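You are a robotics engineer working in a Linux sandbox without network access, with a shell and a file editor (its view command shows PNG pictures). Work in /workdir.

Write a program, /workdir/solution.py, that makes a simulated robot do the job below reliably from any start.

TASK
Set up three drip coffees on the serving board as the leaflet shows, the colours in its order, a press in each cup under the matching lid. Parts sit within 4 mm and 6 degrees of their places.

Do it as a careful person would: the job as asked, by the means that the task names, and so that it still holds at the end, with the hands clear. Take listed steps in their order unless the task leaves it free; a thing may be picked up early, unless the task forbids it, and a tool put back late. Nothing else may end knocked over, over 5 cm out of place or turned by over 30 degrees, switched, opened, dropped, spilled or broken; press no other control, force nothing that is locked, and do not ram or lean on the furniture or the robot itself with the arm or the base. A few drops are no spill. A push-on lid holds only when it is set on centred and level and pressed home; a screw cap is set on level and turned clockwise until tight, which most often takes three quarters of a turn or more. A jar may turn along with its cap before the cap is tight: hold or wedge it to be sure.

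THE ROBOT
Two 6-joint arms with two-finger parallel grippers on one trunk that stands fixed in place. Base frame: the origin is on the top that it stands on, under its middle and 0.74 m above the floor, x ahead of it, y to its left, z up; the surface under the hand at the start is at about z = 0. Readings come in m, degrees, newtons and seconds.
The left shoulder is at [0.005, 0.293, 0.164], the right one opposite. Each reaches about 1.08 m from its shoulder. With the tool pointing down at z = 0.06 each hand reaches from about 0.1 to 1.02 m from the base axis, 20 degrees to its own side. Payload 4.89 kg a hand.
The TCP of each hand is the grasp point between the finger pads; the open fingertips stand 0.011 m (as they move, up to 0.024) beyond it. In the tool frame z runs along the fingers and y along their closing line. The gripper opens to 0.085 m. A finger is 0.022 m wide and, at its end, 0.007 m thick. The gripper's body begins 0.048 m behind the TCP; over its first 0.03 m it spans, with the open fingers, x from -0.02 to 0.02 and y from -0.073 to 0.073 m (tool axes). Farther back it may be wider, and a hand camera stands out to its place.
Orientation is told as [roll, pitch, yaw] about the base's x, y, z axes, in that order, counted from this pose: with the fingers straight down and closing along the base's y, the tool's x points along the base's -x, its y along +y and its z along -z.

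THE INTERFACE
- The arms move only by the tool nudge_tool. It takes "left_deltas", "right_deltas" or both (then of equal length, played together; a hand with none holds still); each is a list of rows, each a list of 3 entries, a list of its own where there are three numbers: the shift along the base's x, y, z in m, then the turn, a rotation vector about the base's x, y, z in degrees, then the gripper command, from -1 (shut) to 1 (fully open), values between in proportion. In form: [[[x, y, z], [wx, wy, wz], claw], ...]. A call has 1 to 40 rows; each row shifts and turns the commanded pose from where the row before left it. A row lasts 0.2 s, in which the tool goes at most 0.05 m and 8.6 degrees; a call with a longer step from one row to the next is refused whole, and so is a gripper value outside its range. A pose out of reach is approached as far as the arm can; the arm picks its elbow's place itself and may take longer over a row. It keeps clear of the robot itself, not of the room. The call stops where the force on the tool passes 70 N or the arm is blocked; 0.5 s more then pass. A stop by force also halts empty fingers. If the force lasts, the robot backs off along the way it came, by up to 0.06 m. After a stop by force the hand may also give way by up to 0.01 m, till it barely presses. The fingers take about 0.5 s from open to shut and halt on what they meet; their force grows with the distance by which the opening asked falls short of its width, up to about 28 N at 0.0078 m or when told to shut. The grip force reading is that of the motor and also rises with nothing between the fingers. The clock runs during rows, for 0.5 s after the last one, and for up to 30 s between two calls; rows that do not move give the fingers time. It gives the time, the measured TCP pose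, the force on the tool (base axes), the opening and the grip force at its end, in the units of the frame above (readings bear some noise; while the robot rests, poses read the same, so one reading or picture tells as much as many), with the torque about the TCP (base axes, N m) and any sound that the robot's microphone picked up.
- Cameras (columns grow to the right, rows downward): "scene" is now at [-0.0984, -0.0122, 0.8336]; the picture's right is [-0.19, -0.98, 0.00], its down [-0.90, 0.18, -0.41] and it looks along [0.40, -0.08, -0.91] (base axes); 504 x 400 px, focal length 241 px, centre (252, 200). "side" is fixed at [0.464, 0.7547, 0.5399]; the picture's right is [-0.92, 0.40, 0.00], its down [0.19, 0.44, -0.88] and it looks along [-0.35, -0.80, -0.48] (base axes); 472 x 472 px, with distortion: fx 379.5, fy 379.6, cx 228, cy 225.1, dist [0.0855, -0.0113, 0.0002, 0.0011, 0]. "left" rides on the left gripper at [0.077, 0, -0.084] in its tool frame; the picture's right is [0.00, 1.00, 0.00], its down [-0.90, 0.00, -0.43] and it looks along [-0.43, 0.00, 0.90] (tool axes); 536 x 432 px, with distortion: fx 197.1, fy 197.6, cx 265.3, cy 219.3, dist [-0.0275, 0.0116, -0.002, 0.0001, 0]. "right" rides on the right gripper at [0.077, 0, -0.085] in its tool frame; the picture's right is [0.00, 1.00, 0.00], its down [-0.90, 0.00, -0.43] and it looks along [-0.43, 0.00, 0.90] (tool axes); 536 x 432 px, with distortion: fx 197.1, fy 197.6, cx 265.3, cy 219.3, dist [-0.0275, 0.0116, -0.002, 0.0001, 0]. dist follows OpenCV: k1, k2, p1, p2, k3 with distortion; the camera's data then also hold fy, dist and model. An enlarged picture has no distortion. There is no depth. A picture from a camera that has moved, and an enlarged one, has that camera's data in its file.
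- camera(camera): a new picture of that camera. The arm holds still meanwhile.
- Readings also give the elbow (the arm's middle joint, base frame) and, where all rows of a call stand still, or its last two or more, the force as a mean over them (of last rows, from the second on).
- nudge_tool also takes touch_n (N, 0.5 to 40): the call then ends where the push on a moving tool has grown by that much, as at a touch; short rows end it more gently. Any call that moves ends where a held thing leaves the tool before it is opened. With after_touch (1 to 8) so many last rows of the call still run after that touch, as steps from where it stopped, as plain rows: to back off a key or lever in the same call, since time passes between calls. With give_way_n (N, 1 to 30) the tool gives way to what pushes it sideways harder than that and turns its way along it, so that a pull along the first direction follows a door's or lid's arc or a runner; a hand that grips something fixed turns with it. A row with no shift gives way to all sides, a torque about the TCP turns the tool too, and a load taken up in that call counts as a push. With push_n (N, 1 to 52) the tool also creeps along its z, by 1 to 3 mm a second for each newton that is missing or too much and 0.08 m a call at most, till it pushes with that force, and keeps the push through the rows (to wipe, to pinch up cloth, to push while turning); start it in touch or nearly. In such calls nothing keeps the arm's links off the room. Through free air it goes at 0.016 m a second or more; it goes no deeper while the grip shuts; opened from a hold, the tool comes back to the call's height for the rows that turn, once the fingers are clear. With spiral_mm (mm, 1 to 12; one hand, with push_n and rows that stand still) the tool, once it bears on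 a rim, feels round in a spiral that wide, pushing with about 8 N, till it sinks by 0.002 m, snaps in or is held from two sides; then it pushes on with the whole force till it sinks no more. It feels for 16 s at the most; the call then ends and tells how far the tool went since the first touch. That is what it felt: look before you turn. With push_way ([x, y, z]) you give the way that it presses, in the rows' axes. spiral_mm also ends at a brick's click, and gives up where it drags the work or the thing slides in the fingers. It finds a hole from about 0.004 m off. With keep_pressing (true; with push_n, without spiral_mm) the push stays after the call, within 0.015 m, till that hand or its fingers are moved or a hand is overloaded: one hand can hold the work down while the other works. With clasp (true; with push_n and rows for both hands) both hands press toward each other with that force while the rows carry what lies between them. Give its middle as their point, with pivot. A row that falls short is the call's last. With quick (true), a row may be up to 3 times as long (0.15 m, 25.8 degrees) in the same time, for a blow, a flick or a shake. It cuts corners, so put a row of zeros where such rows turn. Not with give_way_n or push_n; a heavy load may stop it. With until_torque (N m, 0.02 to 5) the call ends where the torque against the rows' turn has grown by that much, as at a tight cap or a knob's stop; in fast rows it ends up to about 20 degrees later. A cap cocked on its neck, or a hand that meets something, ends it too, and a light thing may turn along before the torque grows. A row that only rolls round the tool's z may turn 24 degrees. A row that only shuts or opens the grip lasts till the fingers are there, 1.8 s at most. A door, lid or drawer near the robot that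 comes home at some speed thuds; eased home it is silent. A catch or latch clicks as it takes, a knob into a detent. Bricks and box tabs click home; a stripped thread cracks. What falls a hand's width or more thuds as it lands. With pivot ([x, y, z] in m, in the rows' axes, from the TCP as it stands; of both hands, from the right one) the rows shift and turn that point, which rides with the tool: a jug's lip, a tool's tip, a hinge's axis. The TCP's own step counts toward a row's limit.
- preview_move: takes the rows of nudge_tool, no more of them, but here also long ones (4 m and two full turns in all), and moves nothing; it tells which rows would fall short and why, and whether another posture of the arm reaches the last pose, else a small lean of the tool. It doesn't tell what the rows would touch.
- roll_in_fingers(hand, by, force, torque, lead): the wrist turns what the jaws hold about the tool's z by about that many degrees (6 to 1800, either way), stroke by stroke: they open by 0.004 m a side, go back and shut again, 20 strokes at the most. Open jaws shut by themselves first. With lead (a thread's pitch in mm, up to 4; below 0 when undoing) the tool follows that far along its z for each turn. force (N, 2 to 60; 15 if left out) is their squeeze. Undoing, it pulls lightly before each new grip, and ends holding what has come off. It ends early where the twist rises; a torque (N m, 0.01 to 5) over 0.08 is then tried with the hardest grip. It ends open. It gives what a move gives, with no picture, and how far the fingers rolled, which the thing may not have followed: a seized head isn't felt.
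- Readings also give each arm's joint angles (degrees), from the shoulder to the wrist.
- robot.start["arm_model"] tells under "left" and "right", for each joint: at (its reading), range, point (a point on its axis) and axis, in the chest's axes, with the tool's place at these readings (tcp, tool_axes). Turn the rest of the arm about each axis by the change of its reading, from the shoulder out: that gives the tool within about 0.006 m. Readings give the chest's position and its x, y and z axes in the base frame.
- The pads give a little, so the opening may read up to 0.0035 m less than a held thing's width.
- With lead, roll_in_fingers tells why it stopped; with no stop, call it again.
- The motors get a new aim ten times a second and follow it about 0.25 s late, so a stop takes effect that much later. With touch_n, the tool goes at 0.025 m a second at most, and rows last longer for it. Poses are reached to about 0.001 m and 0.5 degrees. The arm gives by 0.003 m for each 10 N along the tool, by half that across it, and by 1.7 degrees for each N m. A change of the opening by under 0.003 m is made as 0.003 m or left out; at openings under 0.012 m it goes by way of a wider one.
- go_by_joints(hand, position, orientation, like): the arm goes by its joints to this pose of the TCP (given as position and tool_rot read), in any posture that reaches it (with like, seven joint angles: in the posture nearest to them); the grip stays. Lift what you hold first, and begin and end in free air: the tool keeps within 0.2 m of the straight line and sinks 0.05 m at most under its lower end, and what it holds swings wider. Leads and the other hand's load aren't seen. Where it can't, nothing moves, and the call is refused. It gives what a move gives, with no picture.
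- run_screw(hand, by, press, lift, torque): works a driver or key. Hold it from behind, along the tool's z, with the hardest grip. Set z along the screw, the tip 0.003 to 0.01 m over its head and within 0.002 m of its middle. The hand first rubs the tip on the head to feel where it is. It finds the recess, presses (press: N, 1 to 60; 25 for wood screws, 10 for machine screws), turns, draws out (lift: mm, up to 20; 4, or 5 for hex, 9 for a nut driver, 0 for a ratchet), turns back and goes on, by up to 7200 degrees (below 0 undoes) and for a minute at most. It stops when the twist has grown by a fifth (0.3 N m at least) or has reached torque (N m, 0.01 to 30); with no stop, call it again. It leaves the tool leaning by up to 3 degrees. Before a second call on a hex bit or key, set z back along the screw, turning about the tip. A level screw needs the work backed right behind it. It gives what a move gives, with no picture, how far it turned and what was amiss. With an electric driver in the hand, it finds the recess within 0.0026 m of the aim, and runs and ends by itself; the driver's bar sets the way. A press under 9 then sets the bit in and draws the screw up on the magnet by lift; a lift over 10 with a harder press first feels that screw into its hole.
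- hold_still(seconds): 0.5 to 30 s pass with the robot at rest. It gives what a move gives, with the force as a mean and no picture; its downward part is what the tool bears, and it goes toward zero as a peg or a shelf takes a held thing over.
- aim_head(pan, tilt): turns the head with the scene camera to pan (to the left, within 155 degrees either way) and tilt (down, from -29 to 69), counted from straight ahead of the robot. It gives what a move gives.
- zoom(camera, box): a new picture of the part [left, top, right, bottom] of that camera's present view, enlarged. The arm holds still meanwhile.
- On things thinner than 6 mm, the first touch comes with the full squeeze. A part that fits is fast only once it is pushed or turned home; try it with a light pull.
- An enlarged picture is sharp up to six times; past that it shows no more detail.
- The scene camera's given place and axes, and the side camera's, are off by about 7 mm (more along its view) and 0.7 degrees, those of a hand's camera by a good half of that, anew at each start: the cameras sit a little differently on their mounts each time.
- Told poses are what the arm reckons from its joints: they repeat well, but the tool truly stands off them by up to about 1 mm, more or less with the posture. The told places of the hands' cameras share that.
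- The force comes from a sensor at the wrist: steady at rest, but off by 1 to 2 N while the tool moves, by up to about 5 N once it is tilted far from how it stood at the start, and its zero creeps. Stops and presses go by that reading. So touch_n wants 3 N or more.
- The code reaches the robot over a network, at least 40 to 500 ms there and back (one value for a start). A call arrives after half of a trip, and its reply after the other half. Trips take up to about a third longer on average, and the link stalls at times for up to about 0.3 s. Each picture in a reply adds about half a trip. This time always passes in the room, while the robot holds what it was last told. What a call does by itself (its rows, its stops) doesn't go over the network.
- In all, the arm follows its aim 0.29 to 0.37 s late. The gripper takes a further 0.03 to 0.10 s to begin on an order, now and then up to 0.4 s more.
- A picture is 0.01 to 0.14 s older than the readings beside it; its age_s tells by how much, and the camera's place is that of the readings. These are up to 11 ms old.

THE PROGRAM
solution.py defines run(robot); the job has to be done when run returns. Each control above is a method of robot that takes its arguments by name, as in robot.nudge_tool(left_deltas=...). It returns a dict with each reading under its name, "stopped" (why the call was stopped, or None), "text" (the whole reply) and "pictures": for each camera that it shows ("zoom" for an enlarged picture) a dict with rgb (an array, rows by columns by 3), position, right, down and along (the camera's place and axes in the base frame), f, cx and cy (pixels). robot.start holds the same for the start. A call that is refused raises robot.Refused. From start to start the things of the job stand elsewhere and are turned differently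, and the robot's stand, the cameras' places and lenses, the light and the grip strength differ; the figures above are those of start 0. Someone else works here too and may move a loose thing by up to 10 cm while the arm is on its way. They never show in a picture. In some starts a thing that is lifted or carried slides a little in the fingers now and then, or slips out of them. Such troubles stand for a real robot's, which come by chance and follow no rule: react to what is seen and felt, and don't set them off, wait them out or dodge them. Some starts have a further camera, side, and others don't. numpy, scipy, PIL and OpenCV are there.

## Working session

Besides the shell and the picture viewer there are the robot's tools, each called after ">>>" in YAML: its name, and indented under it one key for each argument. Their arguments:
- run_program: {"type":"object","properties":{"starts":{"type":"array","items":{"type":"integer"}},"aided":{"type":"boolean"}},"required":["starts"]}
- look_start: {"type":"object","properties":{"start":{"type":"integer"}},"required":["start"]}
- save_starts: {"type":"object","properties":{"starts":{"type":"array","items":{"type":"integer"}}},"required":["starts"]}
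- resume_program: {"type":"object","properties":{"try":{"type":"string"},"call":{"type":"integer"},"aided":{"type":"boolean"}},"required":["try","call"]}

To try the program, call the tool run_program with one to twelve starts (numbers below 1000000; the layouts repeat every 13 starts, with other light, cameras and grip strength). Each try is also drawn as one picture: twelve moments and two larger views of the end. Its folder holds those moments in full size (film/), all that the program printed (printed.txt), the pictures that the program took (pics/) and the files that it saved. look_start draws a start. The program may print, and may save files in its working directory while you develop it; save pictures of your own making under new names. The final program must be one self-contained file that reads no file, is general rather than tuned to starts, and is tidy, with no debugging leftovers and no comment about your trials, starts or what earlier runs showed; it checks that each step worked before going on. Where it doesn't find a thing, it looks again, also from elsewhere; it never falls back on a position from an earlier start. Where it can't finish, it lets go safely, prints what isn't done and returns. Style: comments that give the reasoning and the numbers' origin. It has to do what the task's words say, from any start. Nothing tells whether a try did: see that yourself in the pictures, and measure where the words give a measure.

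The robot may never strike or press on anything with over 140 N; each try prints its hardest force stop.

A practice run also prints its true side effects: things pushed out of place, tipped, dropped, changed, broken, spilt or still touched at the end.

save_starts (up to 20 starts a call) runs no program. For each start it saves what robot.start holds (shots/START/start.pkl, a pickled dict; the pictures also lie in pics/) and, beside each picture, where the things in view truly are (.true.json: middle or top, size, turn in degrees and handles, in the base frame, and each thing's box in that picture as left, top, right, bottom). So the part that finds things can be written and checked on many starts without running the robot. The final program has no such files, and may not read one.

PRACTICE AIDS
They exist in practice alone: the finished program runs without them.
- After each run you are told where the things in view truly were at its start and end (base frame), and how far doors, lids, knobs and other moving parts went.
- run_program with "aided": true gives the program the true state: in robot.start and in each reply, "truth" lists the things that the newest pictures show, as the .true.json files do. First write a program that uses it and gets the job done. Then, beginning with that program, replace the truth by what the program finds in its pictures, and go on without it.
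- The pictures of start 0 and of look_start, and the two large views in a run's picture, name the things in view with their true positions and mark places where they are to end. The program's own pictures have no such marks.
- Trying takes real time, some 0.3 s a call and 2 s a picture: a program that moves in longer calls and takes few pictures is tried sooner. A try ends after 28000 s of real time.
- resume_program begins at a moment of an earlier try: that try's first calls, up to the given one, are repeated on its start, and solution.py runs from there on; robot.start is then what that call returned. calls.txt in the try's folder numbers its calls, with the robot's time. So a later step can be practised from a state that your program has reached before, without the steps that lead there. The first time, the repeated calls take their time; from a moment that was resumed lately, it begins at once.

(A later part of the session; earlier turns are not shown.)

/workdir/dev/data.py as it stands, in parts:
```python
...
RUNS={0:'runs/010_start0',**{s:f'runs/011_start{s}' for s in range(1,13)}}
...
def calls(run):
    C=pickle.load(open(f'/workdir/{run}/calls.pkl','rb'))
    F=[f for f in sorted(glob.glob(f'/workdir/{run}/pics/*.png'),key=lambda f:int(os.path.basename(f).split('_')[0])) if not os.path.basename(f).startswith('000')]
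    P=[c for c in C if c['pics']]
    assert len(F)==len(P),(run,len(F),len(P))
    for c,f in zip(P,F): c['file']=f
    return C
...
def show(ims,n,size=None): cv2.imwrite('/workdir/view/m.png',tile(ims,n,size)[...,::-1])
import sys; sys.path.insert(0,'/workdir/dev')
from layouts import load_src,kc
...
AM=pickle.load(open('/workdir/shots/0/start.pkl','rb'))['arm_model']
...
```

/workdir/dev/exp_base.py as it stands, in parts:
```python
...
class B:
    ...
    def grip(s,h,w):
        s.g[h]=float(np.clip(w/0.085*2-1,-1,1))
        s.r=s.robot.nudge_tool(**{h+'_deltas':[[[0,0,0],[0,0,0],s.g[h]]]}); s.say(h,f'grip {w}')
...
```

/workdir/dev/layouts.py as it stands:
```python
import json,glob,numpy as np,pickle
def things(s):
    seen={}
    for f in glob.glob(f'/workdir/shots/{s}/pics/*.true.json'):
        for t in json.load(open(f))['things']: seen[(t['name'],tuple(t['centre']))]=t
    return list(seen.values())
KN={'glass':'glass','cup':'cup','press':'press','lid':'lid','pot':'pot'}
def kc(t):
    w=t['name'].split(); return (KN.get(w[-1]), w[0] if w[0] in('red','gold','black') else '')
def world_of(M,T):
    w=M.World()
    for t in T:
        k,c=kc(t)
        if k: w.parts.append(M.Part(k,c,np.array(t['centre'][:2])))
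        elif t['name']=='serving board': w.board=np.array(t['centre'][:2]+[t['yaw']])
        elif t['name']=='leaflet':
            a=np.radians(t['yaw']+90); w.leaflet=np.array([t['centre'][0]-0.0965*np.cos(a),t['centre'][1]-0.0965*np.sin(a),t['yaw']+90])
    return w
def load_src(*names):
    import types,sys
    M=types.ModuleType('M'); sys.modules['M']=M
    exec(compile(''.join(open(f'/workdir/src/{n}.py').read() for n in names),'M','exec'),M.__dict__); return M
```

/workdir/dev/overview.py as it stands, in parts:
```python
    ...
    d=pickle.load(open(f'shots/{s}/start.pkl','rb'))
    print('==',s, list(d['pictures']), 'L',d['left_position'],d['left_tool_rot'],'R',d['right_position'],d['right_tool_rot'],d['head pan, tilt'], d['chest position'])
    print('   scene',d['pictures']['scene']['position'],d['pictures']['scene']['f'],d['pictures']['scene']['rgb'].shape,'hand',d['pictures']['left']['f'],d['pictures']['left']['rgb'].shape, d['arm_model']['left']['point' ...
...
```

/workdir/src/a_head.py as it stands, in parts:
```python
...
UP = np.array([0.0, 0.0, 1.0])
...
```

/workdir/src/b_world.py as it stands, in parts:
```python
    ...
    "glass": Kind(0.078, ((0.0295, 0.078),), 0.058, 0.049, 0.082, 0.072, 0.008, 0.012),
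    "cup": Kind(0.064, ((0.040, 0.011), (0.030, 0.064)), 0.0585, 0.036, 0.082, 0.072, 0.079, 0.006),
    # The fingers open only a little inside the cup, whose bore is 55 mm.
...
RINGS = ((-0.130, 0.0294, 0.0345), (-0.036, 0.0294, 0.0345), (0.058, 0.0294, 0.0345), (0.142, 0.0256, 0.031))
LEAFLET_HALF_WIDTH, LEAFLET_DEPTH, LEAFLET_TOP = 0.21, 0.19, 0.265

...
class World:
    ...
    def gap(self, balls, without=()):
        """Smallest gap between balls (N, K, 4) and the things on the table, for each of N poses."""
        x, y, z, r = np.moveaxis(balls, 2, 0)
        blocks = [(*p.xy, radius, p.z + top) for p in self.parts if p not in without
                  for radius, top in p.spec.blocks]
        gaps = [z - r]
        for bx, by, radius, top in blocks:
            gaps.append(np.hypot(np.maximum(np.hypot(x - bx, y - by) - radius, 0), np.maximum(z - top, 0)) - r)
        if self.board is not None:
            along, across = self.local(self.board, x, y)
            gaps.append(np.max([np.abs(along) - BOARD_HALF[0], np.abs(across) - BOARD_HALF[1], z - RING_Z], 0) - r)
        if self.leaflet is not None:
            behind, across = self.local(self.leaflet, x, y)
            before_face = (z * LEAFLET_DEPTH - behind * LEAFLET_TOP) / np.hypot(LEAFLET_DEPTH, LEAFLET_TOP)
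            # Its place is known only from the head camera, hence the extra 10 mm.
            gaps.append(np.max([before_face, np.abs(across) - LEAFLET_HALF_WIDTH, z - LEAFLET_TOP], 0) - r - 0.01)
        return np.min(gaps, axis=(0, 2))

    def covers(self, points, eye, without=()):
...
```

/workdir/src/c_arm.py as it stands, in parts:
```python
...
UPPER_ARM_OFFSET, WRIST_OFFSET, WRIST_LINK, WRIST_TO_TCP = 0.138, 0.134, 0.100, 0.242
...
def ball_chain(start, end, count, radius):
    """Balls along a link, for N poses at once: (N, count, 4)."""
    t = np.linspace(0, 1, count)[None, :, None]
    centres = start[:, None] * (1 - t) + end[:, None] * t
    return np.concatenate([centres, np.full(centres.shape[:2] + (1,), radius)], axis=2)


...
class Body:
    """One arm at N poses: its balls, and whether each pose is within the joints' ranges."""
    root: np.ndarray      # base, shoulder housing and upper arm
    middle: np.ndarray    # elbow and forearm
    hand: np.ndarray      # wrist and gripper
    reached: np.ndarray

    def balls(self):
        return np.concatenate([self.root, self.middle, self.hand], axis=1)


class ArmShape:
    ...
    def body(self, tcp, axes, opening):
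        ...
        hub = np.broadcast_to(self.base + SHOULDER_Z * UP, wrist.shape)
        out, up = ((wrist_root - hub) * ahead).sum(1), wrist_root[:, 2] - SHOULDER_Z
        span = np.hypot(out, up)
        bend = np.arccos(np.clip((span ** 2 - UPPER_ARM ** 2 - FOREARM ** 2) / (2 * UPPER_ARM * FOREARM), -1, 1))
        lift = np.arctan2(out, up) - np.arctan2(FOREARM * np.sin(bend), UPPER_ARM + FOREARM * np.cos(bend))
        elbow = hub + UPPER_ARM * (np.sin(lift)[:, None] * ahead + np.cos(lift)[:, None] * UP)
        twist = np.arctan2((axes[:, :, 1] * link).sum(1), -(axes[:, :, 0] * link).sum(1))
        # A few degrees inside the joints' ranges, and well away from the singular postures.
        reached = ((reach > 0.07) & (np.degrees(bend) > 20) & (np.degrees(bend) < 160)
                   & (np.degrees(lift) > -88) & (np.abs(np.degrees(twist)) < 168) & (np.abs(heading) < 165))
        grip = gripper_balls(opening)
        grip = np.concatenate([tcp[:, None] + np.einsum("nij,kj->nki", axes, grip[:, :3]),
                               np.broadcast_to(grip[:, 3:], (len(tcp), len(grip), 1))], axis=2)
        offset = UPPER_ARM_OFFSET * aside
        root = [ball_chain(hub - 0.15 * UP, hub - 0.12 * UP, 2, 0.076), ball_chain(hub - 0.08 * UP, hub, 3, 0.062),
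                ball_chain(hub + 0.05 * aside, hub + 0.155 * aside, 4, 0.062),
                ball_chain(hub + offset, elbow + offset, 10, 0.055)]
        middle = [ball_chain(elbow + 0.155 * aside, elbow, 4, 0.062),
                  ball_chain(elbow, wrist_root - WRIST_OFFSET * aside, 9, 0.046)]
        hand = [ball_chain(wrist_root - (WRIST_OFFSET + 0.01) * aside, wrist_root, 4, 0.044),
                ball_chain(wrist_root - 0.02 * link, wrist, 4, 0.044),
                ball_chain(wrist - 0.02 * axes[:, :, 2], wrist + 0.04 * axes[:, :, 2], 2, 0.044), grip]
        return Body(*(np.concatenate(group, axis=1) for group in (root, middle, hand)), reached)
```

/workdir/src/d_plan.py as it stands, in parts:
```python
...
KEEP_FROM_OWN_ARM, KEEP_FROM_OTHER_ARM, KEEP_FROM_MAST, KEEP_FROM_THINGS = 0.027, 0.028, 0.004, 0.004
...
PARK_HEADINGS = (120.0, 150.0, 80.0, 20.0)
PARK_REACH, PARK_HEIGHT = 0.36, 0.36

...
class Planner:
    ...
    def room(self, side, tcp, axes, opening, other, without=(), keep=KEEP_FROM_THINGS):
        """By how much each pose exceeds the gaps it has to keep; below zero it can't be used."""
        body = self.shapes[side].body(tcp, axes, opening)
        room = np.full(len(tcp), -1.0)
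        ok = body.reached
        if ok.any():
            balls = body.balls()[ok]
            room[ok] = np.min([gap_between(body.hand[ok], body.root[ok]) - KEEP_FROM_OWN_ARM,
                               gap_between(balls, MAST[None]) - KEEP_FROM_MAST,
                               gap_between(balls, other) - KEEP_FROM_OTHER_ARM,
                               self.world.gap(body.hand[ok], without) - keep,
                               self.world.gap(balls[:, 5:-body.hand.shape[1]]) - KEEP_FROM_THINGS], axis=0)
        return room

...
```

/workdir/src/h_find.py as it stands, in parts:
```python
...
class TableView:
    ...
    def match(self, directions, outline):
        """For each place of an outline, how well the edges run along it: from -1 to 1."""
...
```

```bash
cd /workdir && cat dev/aided_job.py && ls runs && ls runs/011_start1 runs/011_start1/pics | head -30
```

```text
import pickle,time,sys,os
sys.path.insert(0,'.')
class Log:
    def __init__(s,robot): s.r=robot; s.start=robot.start; s.Refused=robot.Refused; s.n=0; s.calls=[]; s.tag=None; s.truth=robot.start.get('truth'); s.last=robot.start
    def __getattr__(s,name):
        def f(**k):
            r=getattr(s.r,name)(**k); s.n+=1
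            s.calls.append(dict(n=s.n,name=name,args=k,tag=s.tag,real=time.time(),reply={a:b for a,b in r.items() if a!='pictures'},pics={c:{a:b for a,b in p.items() if a!='rgb'} for c,p in r.get('pictures',{}).items()}))
            if 'truth' in r: s.truth=r['truth']
            return r
        return f
LOG=[]
def say(*a): LOG.append(' '.join(str(x) for x in a))
np.set_printoptions(precision=4,suppress=True)
def kc(t):
    w=t['name'].split(); return (w[-1] if w[-1] in KINDS else None, w[0] if w[0] in COLOURS else '')
class Job:
    def __init__(s,robot):
        s.robot=robot; s.world=World(); s.hands={h:Hand(robot,h) for h in SIDES}
        s.planner=Planner(s.world,{h:ArmShape(h,robot.start['arm_model'][h]) for h in SIDES}); s.busy='left'
    def other(s,side):
        o=SIDES[side=='left']; t,a=s.hands[o].aim
        return s.planner.shapes[o].body(t[None],a[None],FULL_OPENING).balls()
    def travel(s,h,tcp,axes,load=None):
        legs=s.planner.route(h.side,h.aim,(tcp,axes),max(h.opening,h.width),s.other(h.side),load)
        if legs is None: raise Setback(f'no route {h.side} {h.aim[0]} {tcp}')
        if not h.can_follow(legs): say('PREVIEW refuses route',s.robot.calls[-1]['reply']['text'])
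        h.follow(legs)
    def park(s,side,heading):
        h=s.hands[side]
        if h.parked_at==heading: return
        t,a=s.planner.parked(side,heading); s.travel(h,t[0],a[0]); h.parked_at=heading
    def shot(s,h,tag,centre=None,radius=0):
        s.robot.tag=tag
        if centre is None: s.robot.camera(camera=h.side)
        else:
            t,a=h.pose(); d=a.T@(centre-t)-CAMERA_IN_TOOL
            z=d@[-0.43,0,0.903]; u=265+197*d[1]/z; v=219+197*(d@[-0.903,0,-0.43])/z; r=197*radius/z
            s.robot.zoom(camera=h.side,box=[int(max(u-r,0)),int(max(v-r,0)),int(min(u+r,536)),int(min(v+r,432))])
        s.robot.tag=None; s.sync()
    def sync(s):
        T=[t for t in s.robot.truth]
        for t in T:
            if t['name']=='serving board':
                b=np.array(t['centre'][:2]+[t['yaw']])
                if s.world.board is not None and np.abs(b-s.world.board)[:2].max()>0.0015: say('BOARD MOVED',s.world.board,b)
                s.world.board=b
        ids=[t for t in T if kc(t)[0]]
        for t in ids:
            k,c=kc(t); xy=np.array(t['centre'][:2]); same=[p for p in s.world.parts if (p.kind,p.colour)==(k,c)]
            if t['foot_top_z'][0]>0.003 and any(h.load and h.load.kind==k for h in s.hands.values()) and not any(p.ring is not None and np.linalg.norm(p.xy-xy)<0.01 for p in same): continue
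            near=min(same,key=lambda p:np.linalg.norm(p.xy-xy),default=None)
            if near is not None and np.linalg.norm(near.xy-xy)<0.012: near.xy=xy
            elif len(same)<(3 if k in('glass','press') else 1): s.world.parts.append(Part(k,c,xy))
            else:
                free=[p for p in same if not any(kc(u)==(k,c) and np.linalg.norm(p.xy-u['centre'][:2])<0.012 for u in ids)]
                near=min(free,key=lambda p:np.linalg.norm(p.xy-xy)); say('MOVED',near.name,near.xy,xy,'call',s.robot.n,t); near.xy=xy
    def truth_of(s,part,at):
        T=[t for t in s.robot.truth if kc(t)==(part.kind,part.colour)]
        t=min(T,key=lambda t:np.linalg.norm(np.array(t['centre'])-at),default=None)
        return t and (np.array(t['centre']),t['tilt'])
    def survey(s):
        for t in s.robot.start['truth']:
            if t['name']=='leaflet':
                a=np.radians(t['yaw']+90); s.world.leaflet=np.array([t['centre'][0]-0.0965*np.cos(a),t['centre'][1]-0.0965*np.sin(a),t['yaw']+90])
        s.sync()
        for h in s.hands.values(): h.go(at_height(h.aim[0],PARK_HEIGHT))
        for side in SIDES: s.park(side,120.0)
        s.robot.aim_head(pan=0,tilt=62)
        s.robot.tag='scene'; p=s.robot.camera(camera='scene')['pictures']['scene']; s.sync()
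        def box(x0,x1,y0,y1,z1):
            X=np.array(list(itertools.product((x0,x1),(y0,y1),(0,z1))))-p['position']; z=X@p['along']
            u=p['cx']+p['f']*(X@p['right'])/z; v=p['cy']+p['f']*(X@p['down'])/z
            return [int(max(u.min(),0)),int(max(v.min(),0)),int(min(u.max(),504)),int(min(v.max(),400))]
        s.robot.tag='tile'
        for (x0,x1),(y0,y1) in itertools.product(((-0.06,0.3),(0.22,0.58)),((-0.68,-0.18),(-0.26,0.26),(0.18,0.68))):
            s.robot.zoom(camera='scene',box=box(x0,x1,y0,y1,0.05))
        s.robot.tag='leaflet'; L=s.world.leaflet
        s.robot.zoom(camera='scene',box=box(L[0]-0.03,L[0]+0.22,L[1]-0.24,L[1]+0.24,0.27)); s.robot.tag=None
    def calibrate(s,h):
        b=s.world.board; sg=1 if h.side=='left' else -1
        for yaw,z,lean in ((sg*60,0.16,0),(-sg*20,0.27,15),(-sg*110,0.16,0)):
            axes=tool_axes(yaw,lean); tcp=look_past_load(at_height(b,0),z,axes)+0.035*axes[:,0]*[1,1,0]
            try: s.travel(h,tcp,axes)
            except Setback as e: say('calib',e); continue
            s.shot(h,'calib')
        s.calibrated.add(h.side)
    def transfer(s,plan,foot,ring):
        part=plan.part; h=s.hands[plan.side]; spec=part.spec
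        s.park(SIDES[plan.side=='left'],plan.park); s.busy=plan.side
        if h.side not in s.calibrated: s.calibrate(h)
        axes=tool_axes(plan.take_yaw,plan.lean); off=grasp_offset(part.kind,axes); xy0=part.xy.copy()
        h.opening=spec.open_to_take
        s.travel(h,at_height(part.xy,0)+off+0.14*UP,axes); s.shot(h,('hover',part.name))
        if np.linalg.norm(part.xy-xy0)>0.008: raise Setback('moved at hover')
        rise=spec.height-spec.tip_z+0.008
        h.go(at_height(part.xy,0)+off+rise*UP); s.shot(h,('near',part.name),at_height(part.xy,spec.height/2),0.06)
        if np.linalg.norm(part.xy-xy0)>0.008: raise Setback('moved at near')
        h.settle()
        if h.lower(rise,0.005): h.go(h.aim[0]+0.06*UP); raise Setback('touched on the way down')
        h.set_opening(0.0); say('  grasp',h.width,h.force,h.pose()[0]-(at_height(part.xy,0)+off))
        if abs(h.width-spec.width)>0.004: h.set_opening(spec.open_to_take); h.go(h.aim[0]+0.1*UP); raise Setback('width')
        h.load=part; held=axes.T@(-off)
        axes=tool_axes(plan.leave_yaw,plan.lean); off=grasp_offset(part.kind,axes)
        top=carry_height(part.kind,foot[2])+off[2]
        def report(m):
            t,a=h.pose(); c=t+a@held+spec.height/2*UP; tr=s.truth_of(part,c)
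            say('  ',m,'in hand err',tr and (np.round((tr[0]-c)*1000,1),tr[1]),'w',h.width)
            return tr[0]-c if tr else np.zeros(3)
        s.travel(h,look_past_load(foot+spec.entry*UP,top,axes),axes,(part,held))
        s.shot(h,('look',part.name)); s.shot(h,('target',part.name),foot+spec.entry*UP,0.055); e=report('look')
        if ring is not None:
            under=[p for p in s.world.stack(ring) if p.kind in('glass','cup')]
            foot=at_height(under[-1].xy if under else s.world.ring_xy(ring),foot[2])
        if np.linalg.norm(e)>0.002: off=off-e
        h.follow([straight(h.aim,(at_height(foot+off,top),axes)),straight((at_height(foot+off,top),axes),(foot+off+(spec.entry+0.008)*UP,axes))])
        s.shot(h,('held',part.name),h.pose()[0]-off+spec.height/2*UP,0.06); report('held')
        h.settle()
        touched=h.lower(spec.entry+0.008+0.012,0.003)
        say('  placed',touched,'foot z',(h.pose()[0]-off)[2].round(4),'nominal',foot[2],'xy err',((h.pose()[0]-off-foot)[:2]*1000).round(1),h.force)
        h.set_opening(spec.open_to_leave); h.load=None
        part.xy=foot[:2].copy(); part.z=foot[2]; part.ring=ring
        h.go(h.aim[0]+(spec.height-spec.tip_z+0.025)*UP,step=0.02)
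        s.shot(h,('after',part.name),foot+spec.height/2*UP,0.065)
        tr=s.truth_of(part,foot+spec.height/2*UP); say('  after',tr and (np.round((tr[0]-foot-spec.height/2*UP)*1000,1),tr[1]))
    def run(s):
        s.calibrated=set(); s.survey(); parks={h:PARK_HEADINGS for h in SIDES}; bad=0
        for kind in KINDS:
            while bad<4:
                todo=[p for p in s.world.loose() if p.kind==kind]
                if not todo: break
                part=todo[0]
                ring=3 if kind=='pot' else COLOURS.index(part.colour) if part.colour else 3-len(todo)
                foot=at_height(s.world.ring_xy(ring),part.spec.seat_z)
                plans=s.planner.plans(part,foot,parks,s.busy)
                if not plans:
                    g=np.array(list(itertools.product(np.arange(0.1,0.5,0.02),np.arange(-0.5,0.5,0.02),[0.0],[0.0])))
                    g[:,2]=0.2; g=g[(s.world.gap((g*[1,1,0,0]+[0,0,1,0])[:,None]-[0,0,1,0],[part])>=0)]
                    sp=[q[:2] for q in g if min(np.linalg.norm(q[:2]-p.xy) for p in s.world.parts if p is not part)>0.1 and np.linalg.norm(np.abs(q[:2])-[0.06,0.42])>0.27 and np.abs(World.local(s.world.board,*q[:2])).dot([0,1])>0.1 and np.linalg.norm(q[:2])>0.17]
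                    sp.sort(key=lambda q:np.linalg.norm(q-part.xy)); ring=None
                    for q in sp[:10]:
                        foot=at_height(q,0); plans=s.planner.plans(part,foot,parks,s.busy)
                        if plans: break
                p=plans[0]; say(part.name,part.xy,'->',ring,foot,p.side,'park',p.park,'lean',p.lean,p.take_yaw,p.leave_yaw,round(p.cost,1),'call',s.robot.n)
                try: s.transfer(p,foot,ring)
                except Setback as e:
                    say('SETBACK',e); print('SETBACK',part.name,str(e)[:150]); bad+=1; h=s.hands[p.side]
                    if h.load:
                        s.shot(h,('lost',part.name)); s.robot.hold_still(seconds=1); s.shot(h,('lost',part.name)); say(h.width,h.reply['text'],s.truth_of(part,h.pose()[0])); return
        for side in SIDES: s.park(side,120.0)
def run(robot):
    r=Log(robot)
    try: Job(r).run()
    finally:
        pickle.dump(r.calls,open('calls.pkl','wb')); open('log.txt','w').write('\n'.join(LOG))
        print('real',round(time.time()-r.calls[0]['real']))
002_start0
003_start0
004_start0
005_start0
006_start0
007_start0
008_start0
009_start0
010_start0
011_start1
011_start10
011_start11
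011_start12
011_start2
011_start3
011_start4
011_start5
011_start6
011_start7
011_start8
011_start9
012_start1
012_start10
012_start11
012_start2
012_start6
012_start8
013_start1
013_start6
013_start8
014_start1
runs/011_start1:
calls.pkl
calls.txt
film
film.png
log.txt
pics
printed.txt
solution.py

runs/011_start1/pics:
000_left.json
000_left.png
000_right.json
000_right.png
000_scene.json
000_scene.png
000_side.json
000_side.png
010_scene.json
010_scene.png
011_zoom.json
011_zoom.png
012_zoom.json
012_zoom.png
013_zoom.json
013_zoom.png
014_zoom.json
014_zoom.png
015_zoom.json
```

View /workdir/runs/011_start3/film.png

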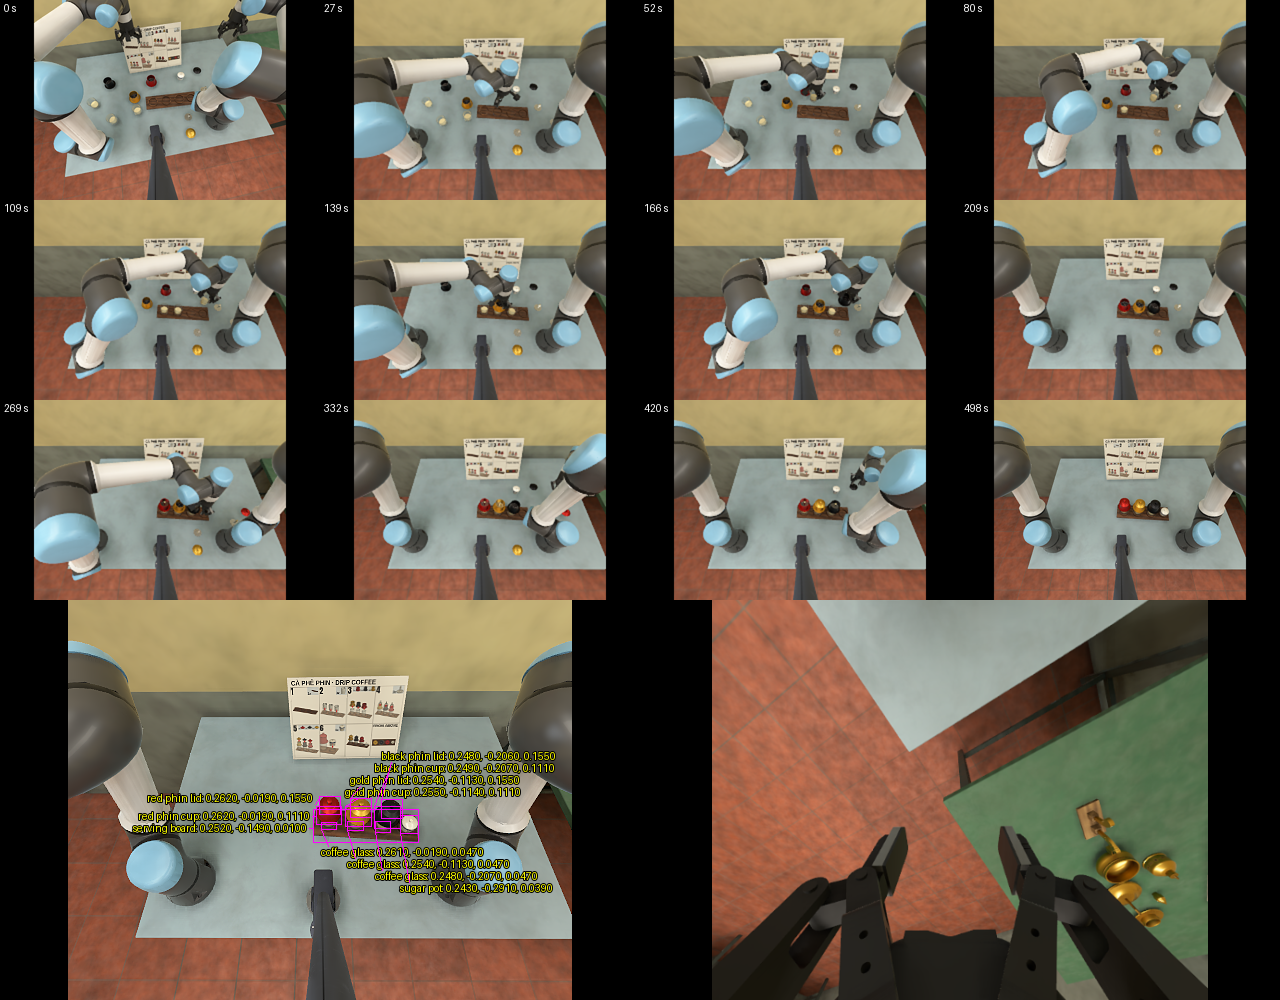

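```bash
cd /workdir && cat runs/011_start3/log.txt | tail -30; tail -12 runs/011_start3/calls.txt | cut -c1-300
```

```text
press [ 0.34  -0.499] -> 2 [ 0.248  -0.2069  0.104 ] right park 120.0 lean 0.0 -40.0 20.0 0.2 call 230
  grasp 0.0116 [0.1 0.3 0.5] [0.0003 0.0003 0.    ]
   look in hand err (array([-0.7,  0.2, -0.3]), 0) w 0.0116
   held in hand err (array([-0.3, -0. ,  0.2]), 0) w 0.0116
  placed True foot z 0.1039 nominal 0.104 xy err [1.1 0.1] [0.6 0.5 1. ]
  after (array([1., 1., 0.]), 0)
gold lid [ 0.004 -0.221] -> 1 [ 0.2545 -0.1131  0.136 ] left park 120.0 lean 0.0 -80.0 -60.0 0.6 call 248
  grasp 0.014 [0.9 0.4 1. ] [0.     0.0008 0.001 ]
   look in hand err (array([-0.5, -0.7, -0.5]), 0) w 0.014
   held in hand err (array([-0.2,  0.3, -1.4]), 0) w 0.014
  placed True foot z 0.1369 nominal 0.136 xy err [-0.1  0.1] [ 0.7 -0.5  0.8]
  after (array([0. , 0. , 0.5]), 0)
black lid [ 0.466 -0.408] -> 2 [ 0.248  -0.2069  0.136 ] right park 120.0 lean 0.0 -10.0 20.0 0.6 call 269
  grasp 0.0135 [0.  0.3 0.6] [ 0.0001  0.0003 -0.0001]
   look in hand err (array([-0.4,  0.1,  0.4]), 0) w 0.0135
   held in hand err (array([-0.6,  0. ,  0.6]), 0) w 0.0135
  placed True foot z 0.1358 nominal 0.136 xy err [0.3 0.1] [-0.2  0.2  1.3]
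  after (array([0. , 1. , 0.5]), 0)
red lid [ 0.254 -0.593] -> 0 [ 0.2611 -0.0193  0.136 ] right park 120.0 lean 0.0 -70.0 40.0 0.3 call 294
  grasp 0.014 [ 0.2 -0.2  1. ] [-0.0004 -0.0004 -0.0001]
   look in hand err (array([-0.5,  0.5, -0.4]), 0) w 0.014
   held in hand err (array([-0.9,  0.4, -0.4]), 0) w 0.0135
  placed True foot z 0.1361 nominal 0.136 xy err [0.2 0.1] [0.3 0.1 1.3]
  after (array([0. , 0. , 0.5]), 0)
pot [ 0.426 -0.26 ] -> 3 [ 0.242  -0.2917  0.008 ] right park 120.0 lean 0.0 0.0 -50.0 3.1 call 314
  grasp 0.0516 [-0.9  0.6  0.5] [-0.0002 -0.0001  0.0006]
   look in hand err (array([ 0.5, -0.2, -0.2]), 0) w 0.0516
   held in hand err (array([ 0.4, -0.5,  0.2]), 0) w 0.0516
  placed False foot z 0.009 nominal 0.008 xy err [ 0.5 -0.3] [ 0.   0.  -0.5]
SETBACK the right hand did not get where it was sent322 478.2 s preview_move
323 481.9 s nudge_tool
324 482.0 s camera
325 482.3 s zoom
326 484.9 s nudge_tool
327 485.1 s zoom
328 486.3 s nudge_tool
329 489.2 s nudge_tool
330 490.4 s nudge_tool
331 492.5 s nudge_tool
332 492.8 s preview_move
333 498.1 s nudge_tool
```

```bash
cd /workdir && cat > /tmp/a.py <<'E'
import sys; sys.path.insert(0,'/workdir/dev')
from data import *
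C=calls('runs/011_start3')
for c in C[-10:]:
    r=c['reply']; print(c['n'],c['name'],{k:(v if not isinstance(v,list) or len(v)<4 else len(v)) for k,v in c['args'].items()}, r.get('right_position'),r.get('right_tool_rot'),r.get('right_joint angles'),r.get('stopped'))
    if c['name']=='nudge_tool': print('    ',np.sum([x[0] for x in c['args'].get('right_deltas',[[[0,0,0]]])],0), r['text'][:400].replace('\n',' | '))
E
python /tmp/a.py
```

```text
324 camera {'camera': 'right'} None None None None
325 zoom {'camera': 'right', 'box': 4} None None None None
326 nudge_tool {'right_deltas': 9} [0.2415, -0.2916, 0.0739] [0.2, 0.0, -50.0] [-2.0, -40.6, 0.0, 156.5, 116.0, 89.9, 48.0] None
     [-0.04949465  0.05898542 -0.07      ] time_s: 484.9 | left_position: [-0.0038, 0.7989, 0.3601] | left_tool_rot: [-0.1, 0.1, 120.2] | left_contact_force: [0.7, -0.1, 0.1] | left_wrist_torque: [0.03, 0.1, 0.02] | left_grip_width: 0.0297 | left_finger_force: 0.0 | left_joint angles: [-120.1, -17.8, 0.0, 102.9, 85.0, 89.9, 0.1] | left_elbow: [0.1311, 0.311, 0.569] | right_position: [0.2415, -0.2916, 0.0739] | right_tool_rot: [0.2, 0.0, -50.0] | right_contact_f
327 zoom {'camera': 'right', 'box': 4} None None None None
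328 nudge_tool {'right_deltas': [[[0.0003673769782130742, -3.6161431008380206e-05, -0.00022477669710523895], [-0.06427876096865394, 0.0766044443118978, 2.634047789001615e-17], -1.0], [[0.0, 0.0, 0.0], [0.0, 0.0, 0.0], -1.0]]} [0.2423, -0.2918, 0.0738] [0.2, 0.0, -50.0] [-2.0, -40.3, 0.0, 156.4, 116.3, 89.9, 48.0] None
     [ 3.67376978e-04 -3.61614310e-05 -2.24776697e-04] time_s: 486.3 | left_position: [-0.0038, 0.7989, 0.3601] | left_tool_rot: [-0.1, 0.1, 120.2] | left_contact_force: [0.6, -0.1, 0.3] | left_wrist_torque: [0.02, 0.08, 0.02] | left_grip_width: 0.0297 | left_finger_force: 0.1 | left_joint angles: [-120.1, -17.8, 0.0, 102.9, 85.0, 89.9, 0.1] | left_elbow: [0.1311, 0.311, 0.569] | right_position: [0.2423, -0.2918, 0.0738] | right_tool_rot: [0.2, 0.0, -50.0] | right_contact_
329 nudge_tool {'right_deltas': 11, 'touch_n': 4.0} [0.2425, -0.292, 0.0546] [0.2, 0.0, -50.0] [-2.0, -36.9, 0.0, 158.9, 122.1, 89.9, 48.1] None
     [ 0.     0.    -0.032] time_s: 489.2 | left_position: [-0.0038, 0.7989, 0.3601] | left_tool_rot: [-0.1, 0.1, 120.2] | left_contact_force: [0.7, -0.3, 0.3] | left_wrist_torque: [0.05, 0.09, 0.02] | left_grip_width: 0.0297 | left_finger_force: 0.1 | left_joint angles: [-120.1, -17.8, 0.0, 102.9, 85.0, 89.9, 0.1] | left_elbow: [0.1311, 0.311, 0.569] | right_position: [0.2425, -0.292, 0.0546] | right_tool_rot: [0.2, 0.0, -50.0] | right_contact_f
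330 nudge_tool {'right_deltas': [[[0.0, 0.0, 0.0], [0.0, 0.0, 0.0], 0.5058823529411764]]} [0.2426, -0.292, 0.0546] [-0.2, 0.3, -50.0] [-1.9, -36.4, 0.0, 158.6, 121.9, 89.9, 48.1] None
     [0. 0. 0.] time_s: 490.4 | left_position: [-0.0038, 0.7989, 0.3601] | left_tool_rot: [-0.1, 0.1, 120.2] | left_contact_force: [0.8, 0.0, -0.1] | left_mean force: [0.65, -0.07, 0.12] | left_wrist_torque: [0.02, 0.11, 0.03] | left_grip_width: 0.0297 | left_finger_force: 0.0 | left_joint angles: [-120.1, -17.8, 0.0, 102.9, 85.0, 89.9, 0.1] | left_elbow: [0.1311, 0.311, 0.569] | right_position: [0.2426, -0.292, 0.0546] | right_tool_r
331 nudge_tool {'right_deltas': 7} [0.2424, -0.2917, 0.1153] [-0.1, 0.2, -50.0] [-1.9, -44.5, 0.0, 150.7, 106.0, 89.9, 48.1] None
     [0.    0.    0.061] time_s: 492.5 | left_position: [-0.0038, 0.7989, 0.3601] | left_tool_rot: [-0.1, 0.1, 120.2] | left_contact_force: [0.7, -0.3, 0.3] | left_wrist_torque: [0.05, 0.1, 0.03] | left_grip_width: 0.0297 | left_finger_force: 0.0 | left_joint angles: [-120.1, -17.8, 0.0, 102.9, 85.0, 89.9, 0.1] | left_elbow: [0.1311, 0.311, 0.569] | right_position: [0.2424, -0.2917, 0.1153] | right_tool_rot: [-0.1, 0.2, -50.0] | right_contact_
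332 preview_move {'right_deltas': 22} None None None None
333 nudge_tool {'right_deltas': 23} [-0.0042, -0.7983, 0.3598] [0.1, -0.2, -119.9] [-120.1, -18.1, 0.0, 103.2, 85.3, 89.9, -0.2] None
     [-0.2463526  -0.50706915  0.2447    ] time_s: 498.1 | left_position: [-0.0037, 0.7989, 0.3601] | left_tool_rot: [-0.1, 0.1, 120.2] | left_contact_force: [0.7, -0.2, 0.0] | left_wrist_torque: [0.03, 0.09, 0.02] | left_grip_width: 0.0297 | left_finger_force: 0.1 | left_joint angles: [-120.1, -17.9, 0.0, 102.9, 85.0, 89.9, 0.1] | left_elbow: [0.1311, 0.311, 0.569] | right_position: [-0.0042, -0.7983, 0.3598] | right_tool_rot: [0.1, -0.2, -119.9] | right_conta
```

```bash
cd /workdir && cat > /tmp/a.py <<'E'
import sys; sys.path.insert(0,'/workdir/dev')
from data import *
C=calls('runs/011_start3')
for n in (329,332): 
    c=[c for c in C if c['n']==n][0]; print(c['reply']['text'][-700:]); print('---')
print(AM['right'])
# all distinct non-reading lines
import re,collections
cnt=collections.Counter()
for s,r in RUNS.items():
    for c in calls(r):
        for l in c['reply'].get('text','').split('\n'):
            if not re.match(r'^(left|right|time|chest|head)',l): cnt[(c['name'],re.sub(r'-?[\d.]+','#',l)[:220])]+=1
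for k,v in cnt.most_common(): print(v,k)
E
python /tmp/a.py
```

```text
 -0.3, 0.3]
left_wrist_torque: [0.05, 0.09, 0.02]
left_grip_width: 0.0297
left_finger_force: 0.1
left_joint angles: [-120.1, -17.8, 0.0, 102.9, 85.0, 89.9, 0.1]
left_elbow: [0.1311, 0.311, 0.569]
right_position: [0.2425, -0.292, 0.0546]
right_tool_rot: [0.2, 0.0, -50.0]
right_contact_force: [0.0, 0.0, -0.5]
right_wrist_torque: [0.02, 0.03, 0.01]
right_grip_width: 0.0516
right_finger_force: 26.6
right_joint angles: [-2.0, -36.9, 0.0, 158.9, 122.1, 89.9, 48.1]
right_elbow: [-0.1951, -0.404, 0.5041]
right joints allow a turn about the tool's z of: [120.0, -20.0]
chest position: [0.0002, -0.0002, 0.1638]
chest axes: [[1.0, 0.0, 0.0], [0.0, 1.0, 0.0], [0.0, 0.0, 1.0]]
head pan, tilt: [-0.1, 61.9]
---
every row is in reach
---
{'at': [-85.02, -17.95, 0.0, 109.27, 91.32, 90.02, -85.02], 'range': [[-170.0, 170.0], [-95.0, 112.0], [0.0, 0.0], [2.0, 164.0], [-66.0, 273.0], [-170.0, 170.0], [-175.0, 175.0]], 'point': [[0.06, -0.42, 0.0], [0.1975, -0.408, 0.0], [0.1975, -0.408, 0.0], [0.0556, -0.2889, 0.4044], [0.0896, -0.6793, 0.3953], [0.2161, -0.6683, 0.3953], [0.2248, -0.7679, 0.2953]], 'axis': [[0.0, 0.0, 1.0], [0.9962, 0.0868, 0.0], [0.0, 0.0, 0.0], [0.9962, 0.0868, 0.0], [-0.9962, -0.0868, 0.0], [-0.0868, 0.9962, 0.0001], [-0.0004, 0.0001, -1.0]], 'slides': [False, False, False, False, False, False, False], 'tcp': [0.2247, -0.7679, 0.1532], 'tool_axes': [[-1.0, 0.0001, 0.0004], [0.0001, 1.0, 0.0001], [-0.0004, 0.0001, -1.0]]}
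684 ('zoom', '# times; it has an f, cx and cy of its own')
454 ('preview_move', 'every row is in reach')
383 ('camera', 'taken')
369 ('nudge_tool', 'hardest press of base, trunk or arm so far: # N')
111 ('nudge_tool', "stopped in row # (left hand): the force on the tool changed by as much as was asked; the commanded pose now lies on the row's line, as far along as the tool got")
51 ('nudge_tool', 'stops so far: #')
37 ('nudge_tool', "stopped in row # (right hand): the force on the tool changed by as much as was asked; the commanded pose now lies on the row's line, as far along as the tool got")
11 ('nudge_tool', 'the left upper arm leant on something, up to # N')
3 ('nudge_tool', 'stopped in row # (left hand): the arm was blocked (upper arm on something outside); the commanded pose is now the measured one')
1 ('aim_head', 'the left upper arm leant on something, up to # N')
1 ('aim_head', 'hardest press of base, trunk or arm so far: # N')
```

```bash
cd /workdir && python - <<'E'
import re
def sub(f,a,b):
    s=open(f).read(); assert s.count(a)==1,(f,a,s.count(a)); open(f,'w').write(s.replace(a,b))
sub('src/b_world.py',"LEAFLET_HALF_WIDTH, LEAFLET_DEPTH, LEAFLET_TOP = 0.21, 0.19, 0.265",
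"""# The leaflet leans back by 30 degrees. The wall behind it is no nearer than the foot of its prop.
LEAFLET_HALF_WIDTH, LEAFLET_DEPTH, LEAFLET_TOP, LEAFLET_TO_WALL = 0.21, 0.151, 0.265, 0.19""")
sub('src/b_world.py',"- r - 0.01)\n","- r - 0.01)\n            gaps.append(self.leaflet[0] + LEAFLET_TO_WALL - x - r)\n")
sub('src/b_world.py','((0.040, 0.011), (0.030, 0.064))','((0.0412, 0.011), (0.030, 0.064))')
sub('src/c_arm.py','''    hand: np.ndarray      # wrist and gripper
    reached''','''    hand: np.ndarray      # wrist and gripper
    grip: np.ndarray      # the gripper alone
    bulk: np.ndarray      # the links as things in the room meet them, which is 25 mm thicker than they look
    reached''')
sub('src/c_arm.py',"(np.degrees(bend) < 160)","(np.degrees(bend) < 157)")
sub('src/c_arm.py','''        hand = [ball_chain(wrist_root - (WRIST_OFFSET + 0.01) * aside, wrist_root, 4, 0.044),
                ball_chain(wrist_root - 0.02 * link, wrist, 4, 0.044),
                ball_chain(wrist - 0.02 * axes[:, :, 2], wrist + 0.04 * axes[:, :, 2], 2, 0.044), grip]
        return Body(*(np.concatenate(group, axis=1) for group in (root, middle, hand)), reached)
''','''        joints = [ball_chain(wrist_root - (WRIST_OFFSET + 0.01) * aside, wrist_root, 4, 0.044),
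                  ball_chain(wrist_root - 0.02 * link, wrist, 4, 0.044),
                  ball_chain(wrist - 0.02 * axes[:, :, 2], wrist + 0.04 * axes[:, :, 2], 2, 0.044)]
        # The upper arm's lower end hangs down to a glass's rim, unless the arm leans well back.
        heel = self.base + offset + np.where(np.degrees(lift) < -23, 0.118, 0.098)[:, None] * UP
        bulk = [balls + [0, 0, 0, 0.025] for balls in root[3:] + middle + joints] + [ball_chain(heel, heel, 1, 0.029)]
        groups = root, middle, joints + [grip], [grip], bulk
        return Body(*(np.concatenate(group, axis=1) for group in groups), reached)
''')
sub('src/d_plan.py',"PARK_REACH, PARK_HEIGHT = 0.36, 0.36","PARK_REACH, PARK_HEIGHT = 0.30, 0.36       # folded so far that the upper arm leans back by 26 degrees")
sub('src/d_plan.py','''                               self.world.gap(body.hand[ok], without) - keep,
                               self.world.gap(balls[:, 5:-body.hand.shape[1]]) - KEEP_FROM_THINGS], axis=0)''',
'''                               self.world.gap(body.grip[ok], without) - keep,
                               self.world.gap(body.bulk[ok]) - KEEP_FROM_THINGS], axis=0)''')
E
cat > /tmp/a.py <<'E'
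import numpy as np
for z,r in ((0.098,0.029),(0.118,0.029)):
  for top,R in((0.078,0.0295),(0.064,0.03),(0.061,0.026)):
    print(z,top,[round(np.hypot(max(d-R,0),z-top)-r-0.004,4) for d in (0,0.04,0.05,0.055,0.06)])
E
python /tmp/a.py
```

```text
0.098 0.078 [np.float64(-0.013), np.float64(-0.0104), np.float64(-0.0044), np.float64(-0.0006), np.float64(0.0035)]
0.098 0.064 [np.float64(0.001), np.float64(0.0024), np.float64(0.0064), np.float64(0.0092), np.float64(0.0123)]
0.098 0.061 [np.float64(0.004), np.float64(0.0066), np.float64(0.0111), np.float64(0.014), np.float64(0.0172)]
0.118 0.078 [np.float64(0.007), np.float64(0.0084), np.float64(0.0119), np.float64(0.0144), np.float64(0.0173)]
0.118 0.064 [np.float64(0.021), np.float64(0.0219), np.float64(0.0246), np.float64(0.0265), np.float64(0.0288)]
0.118 0.061 [np.float64(0.024), np.float64(0.0257), np.float64(0.0288), np.float64(0.031), np.float64(0.0334)]
```

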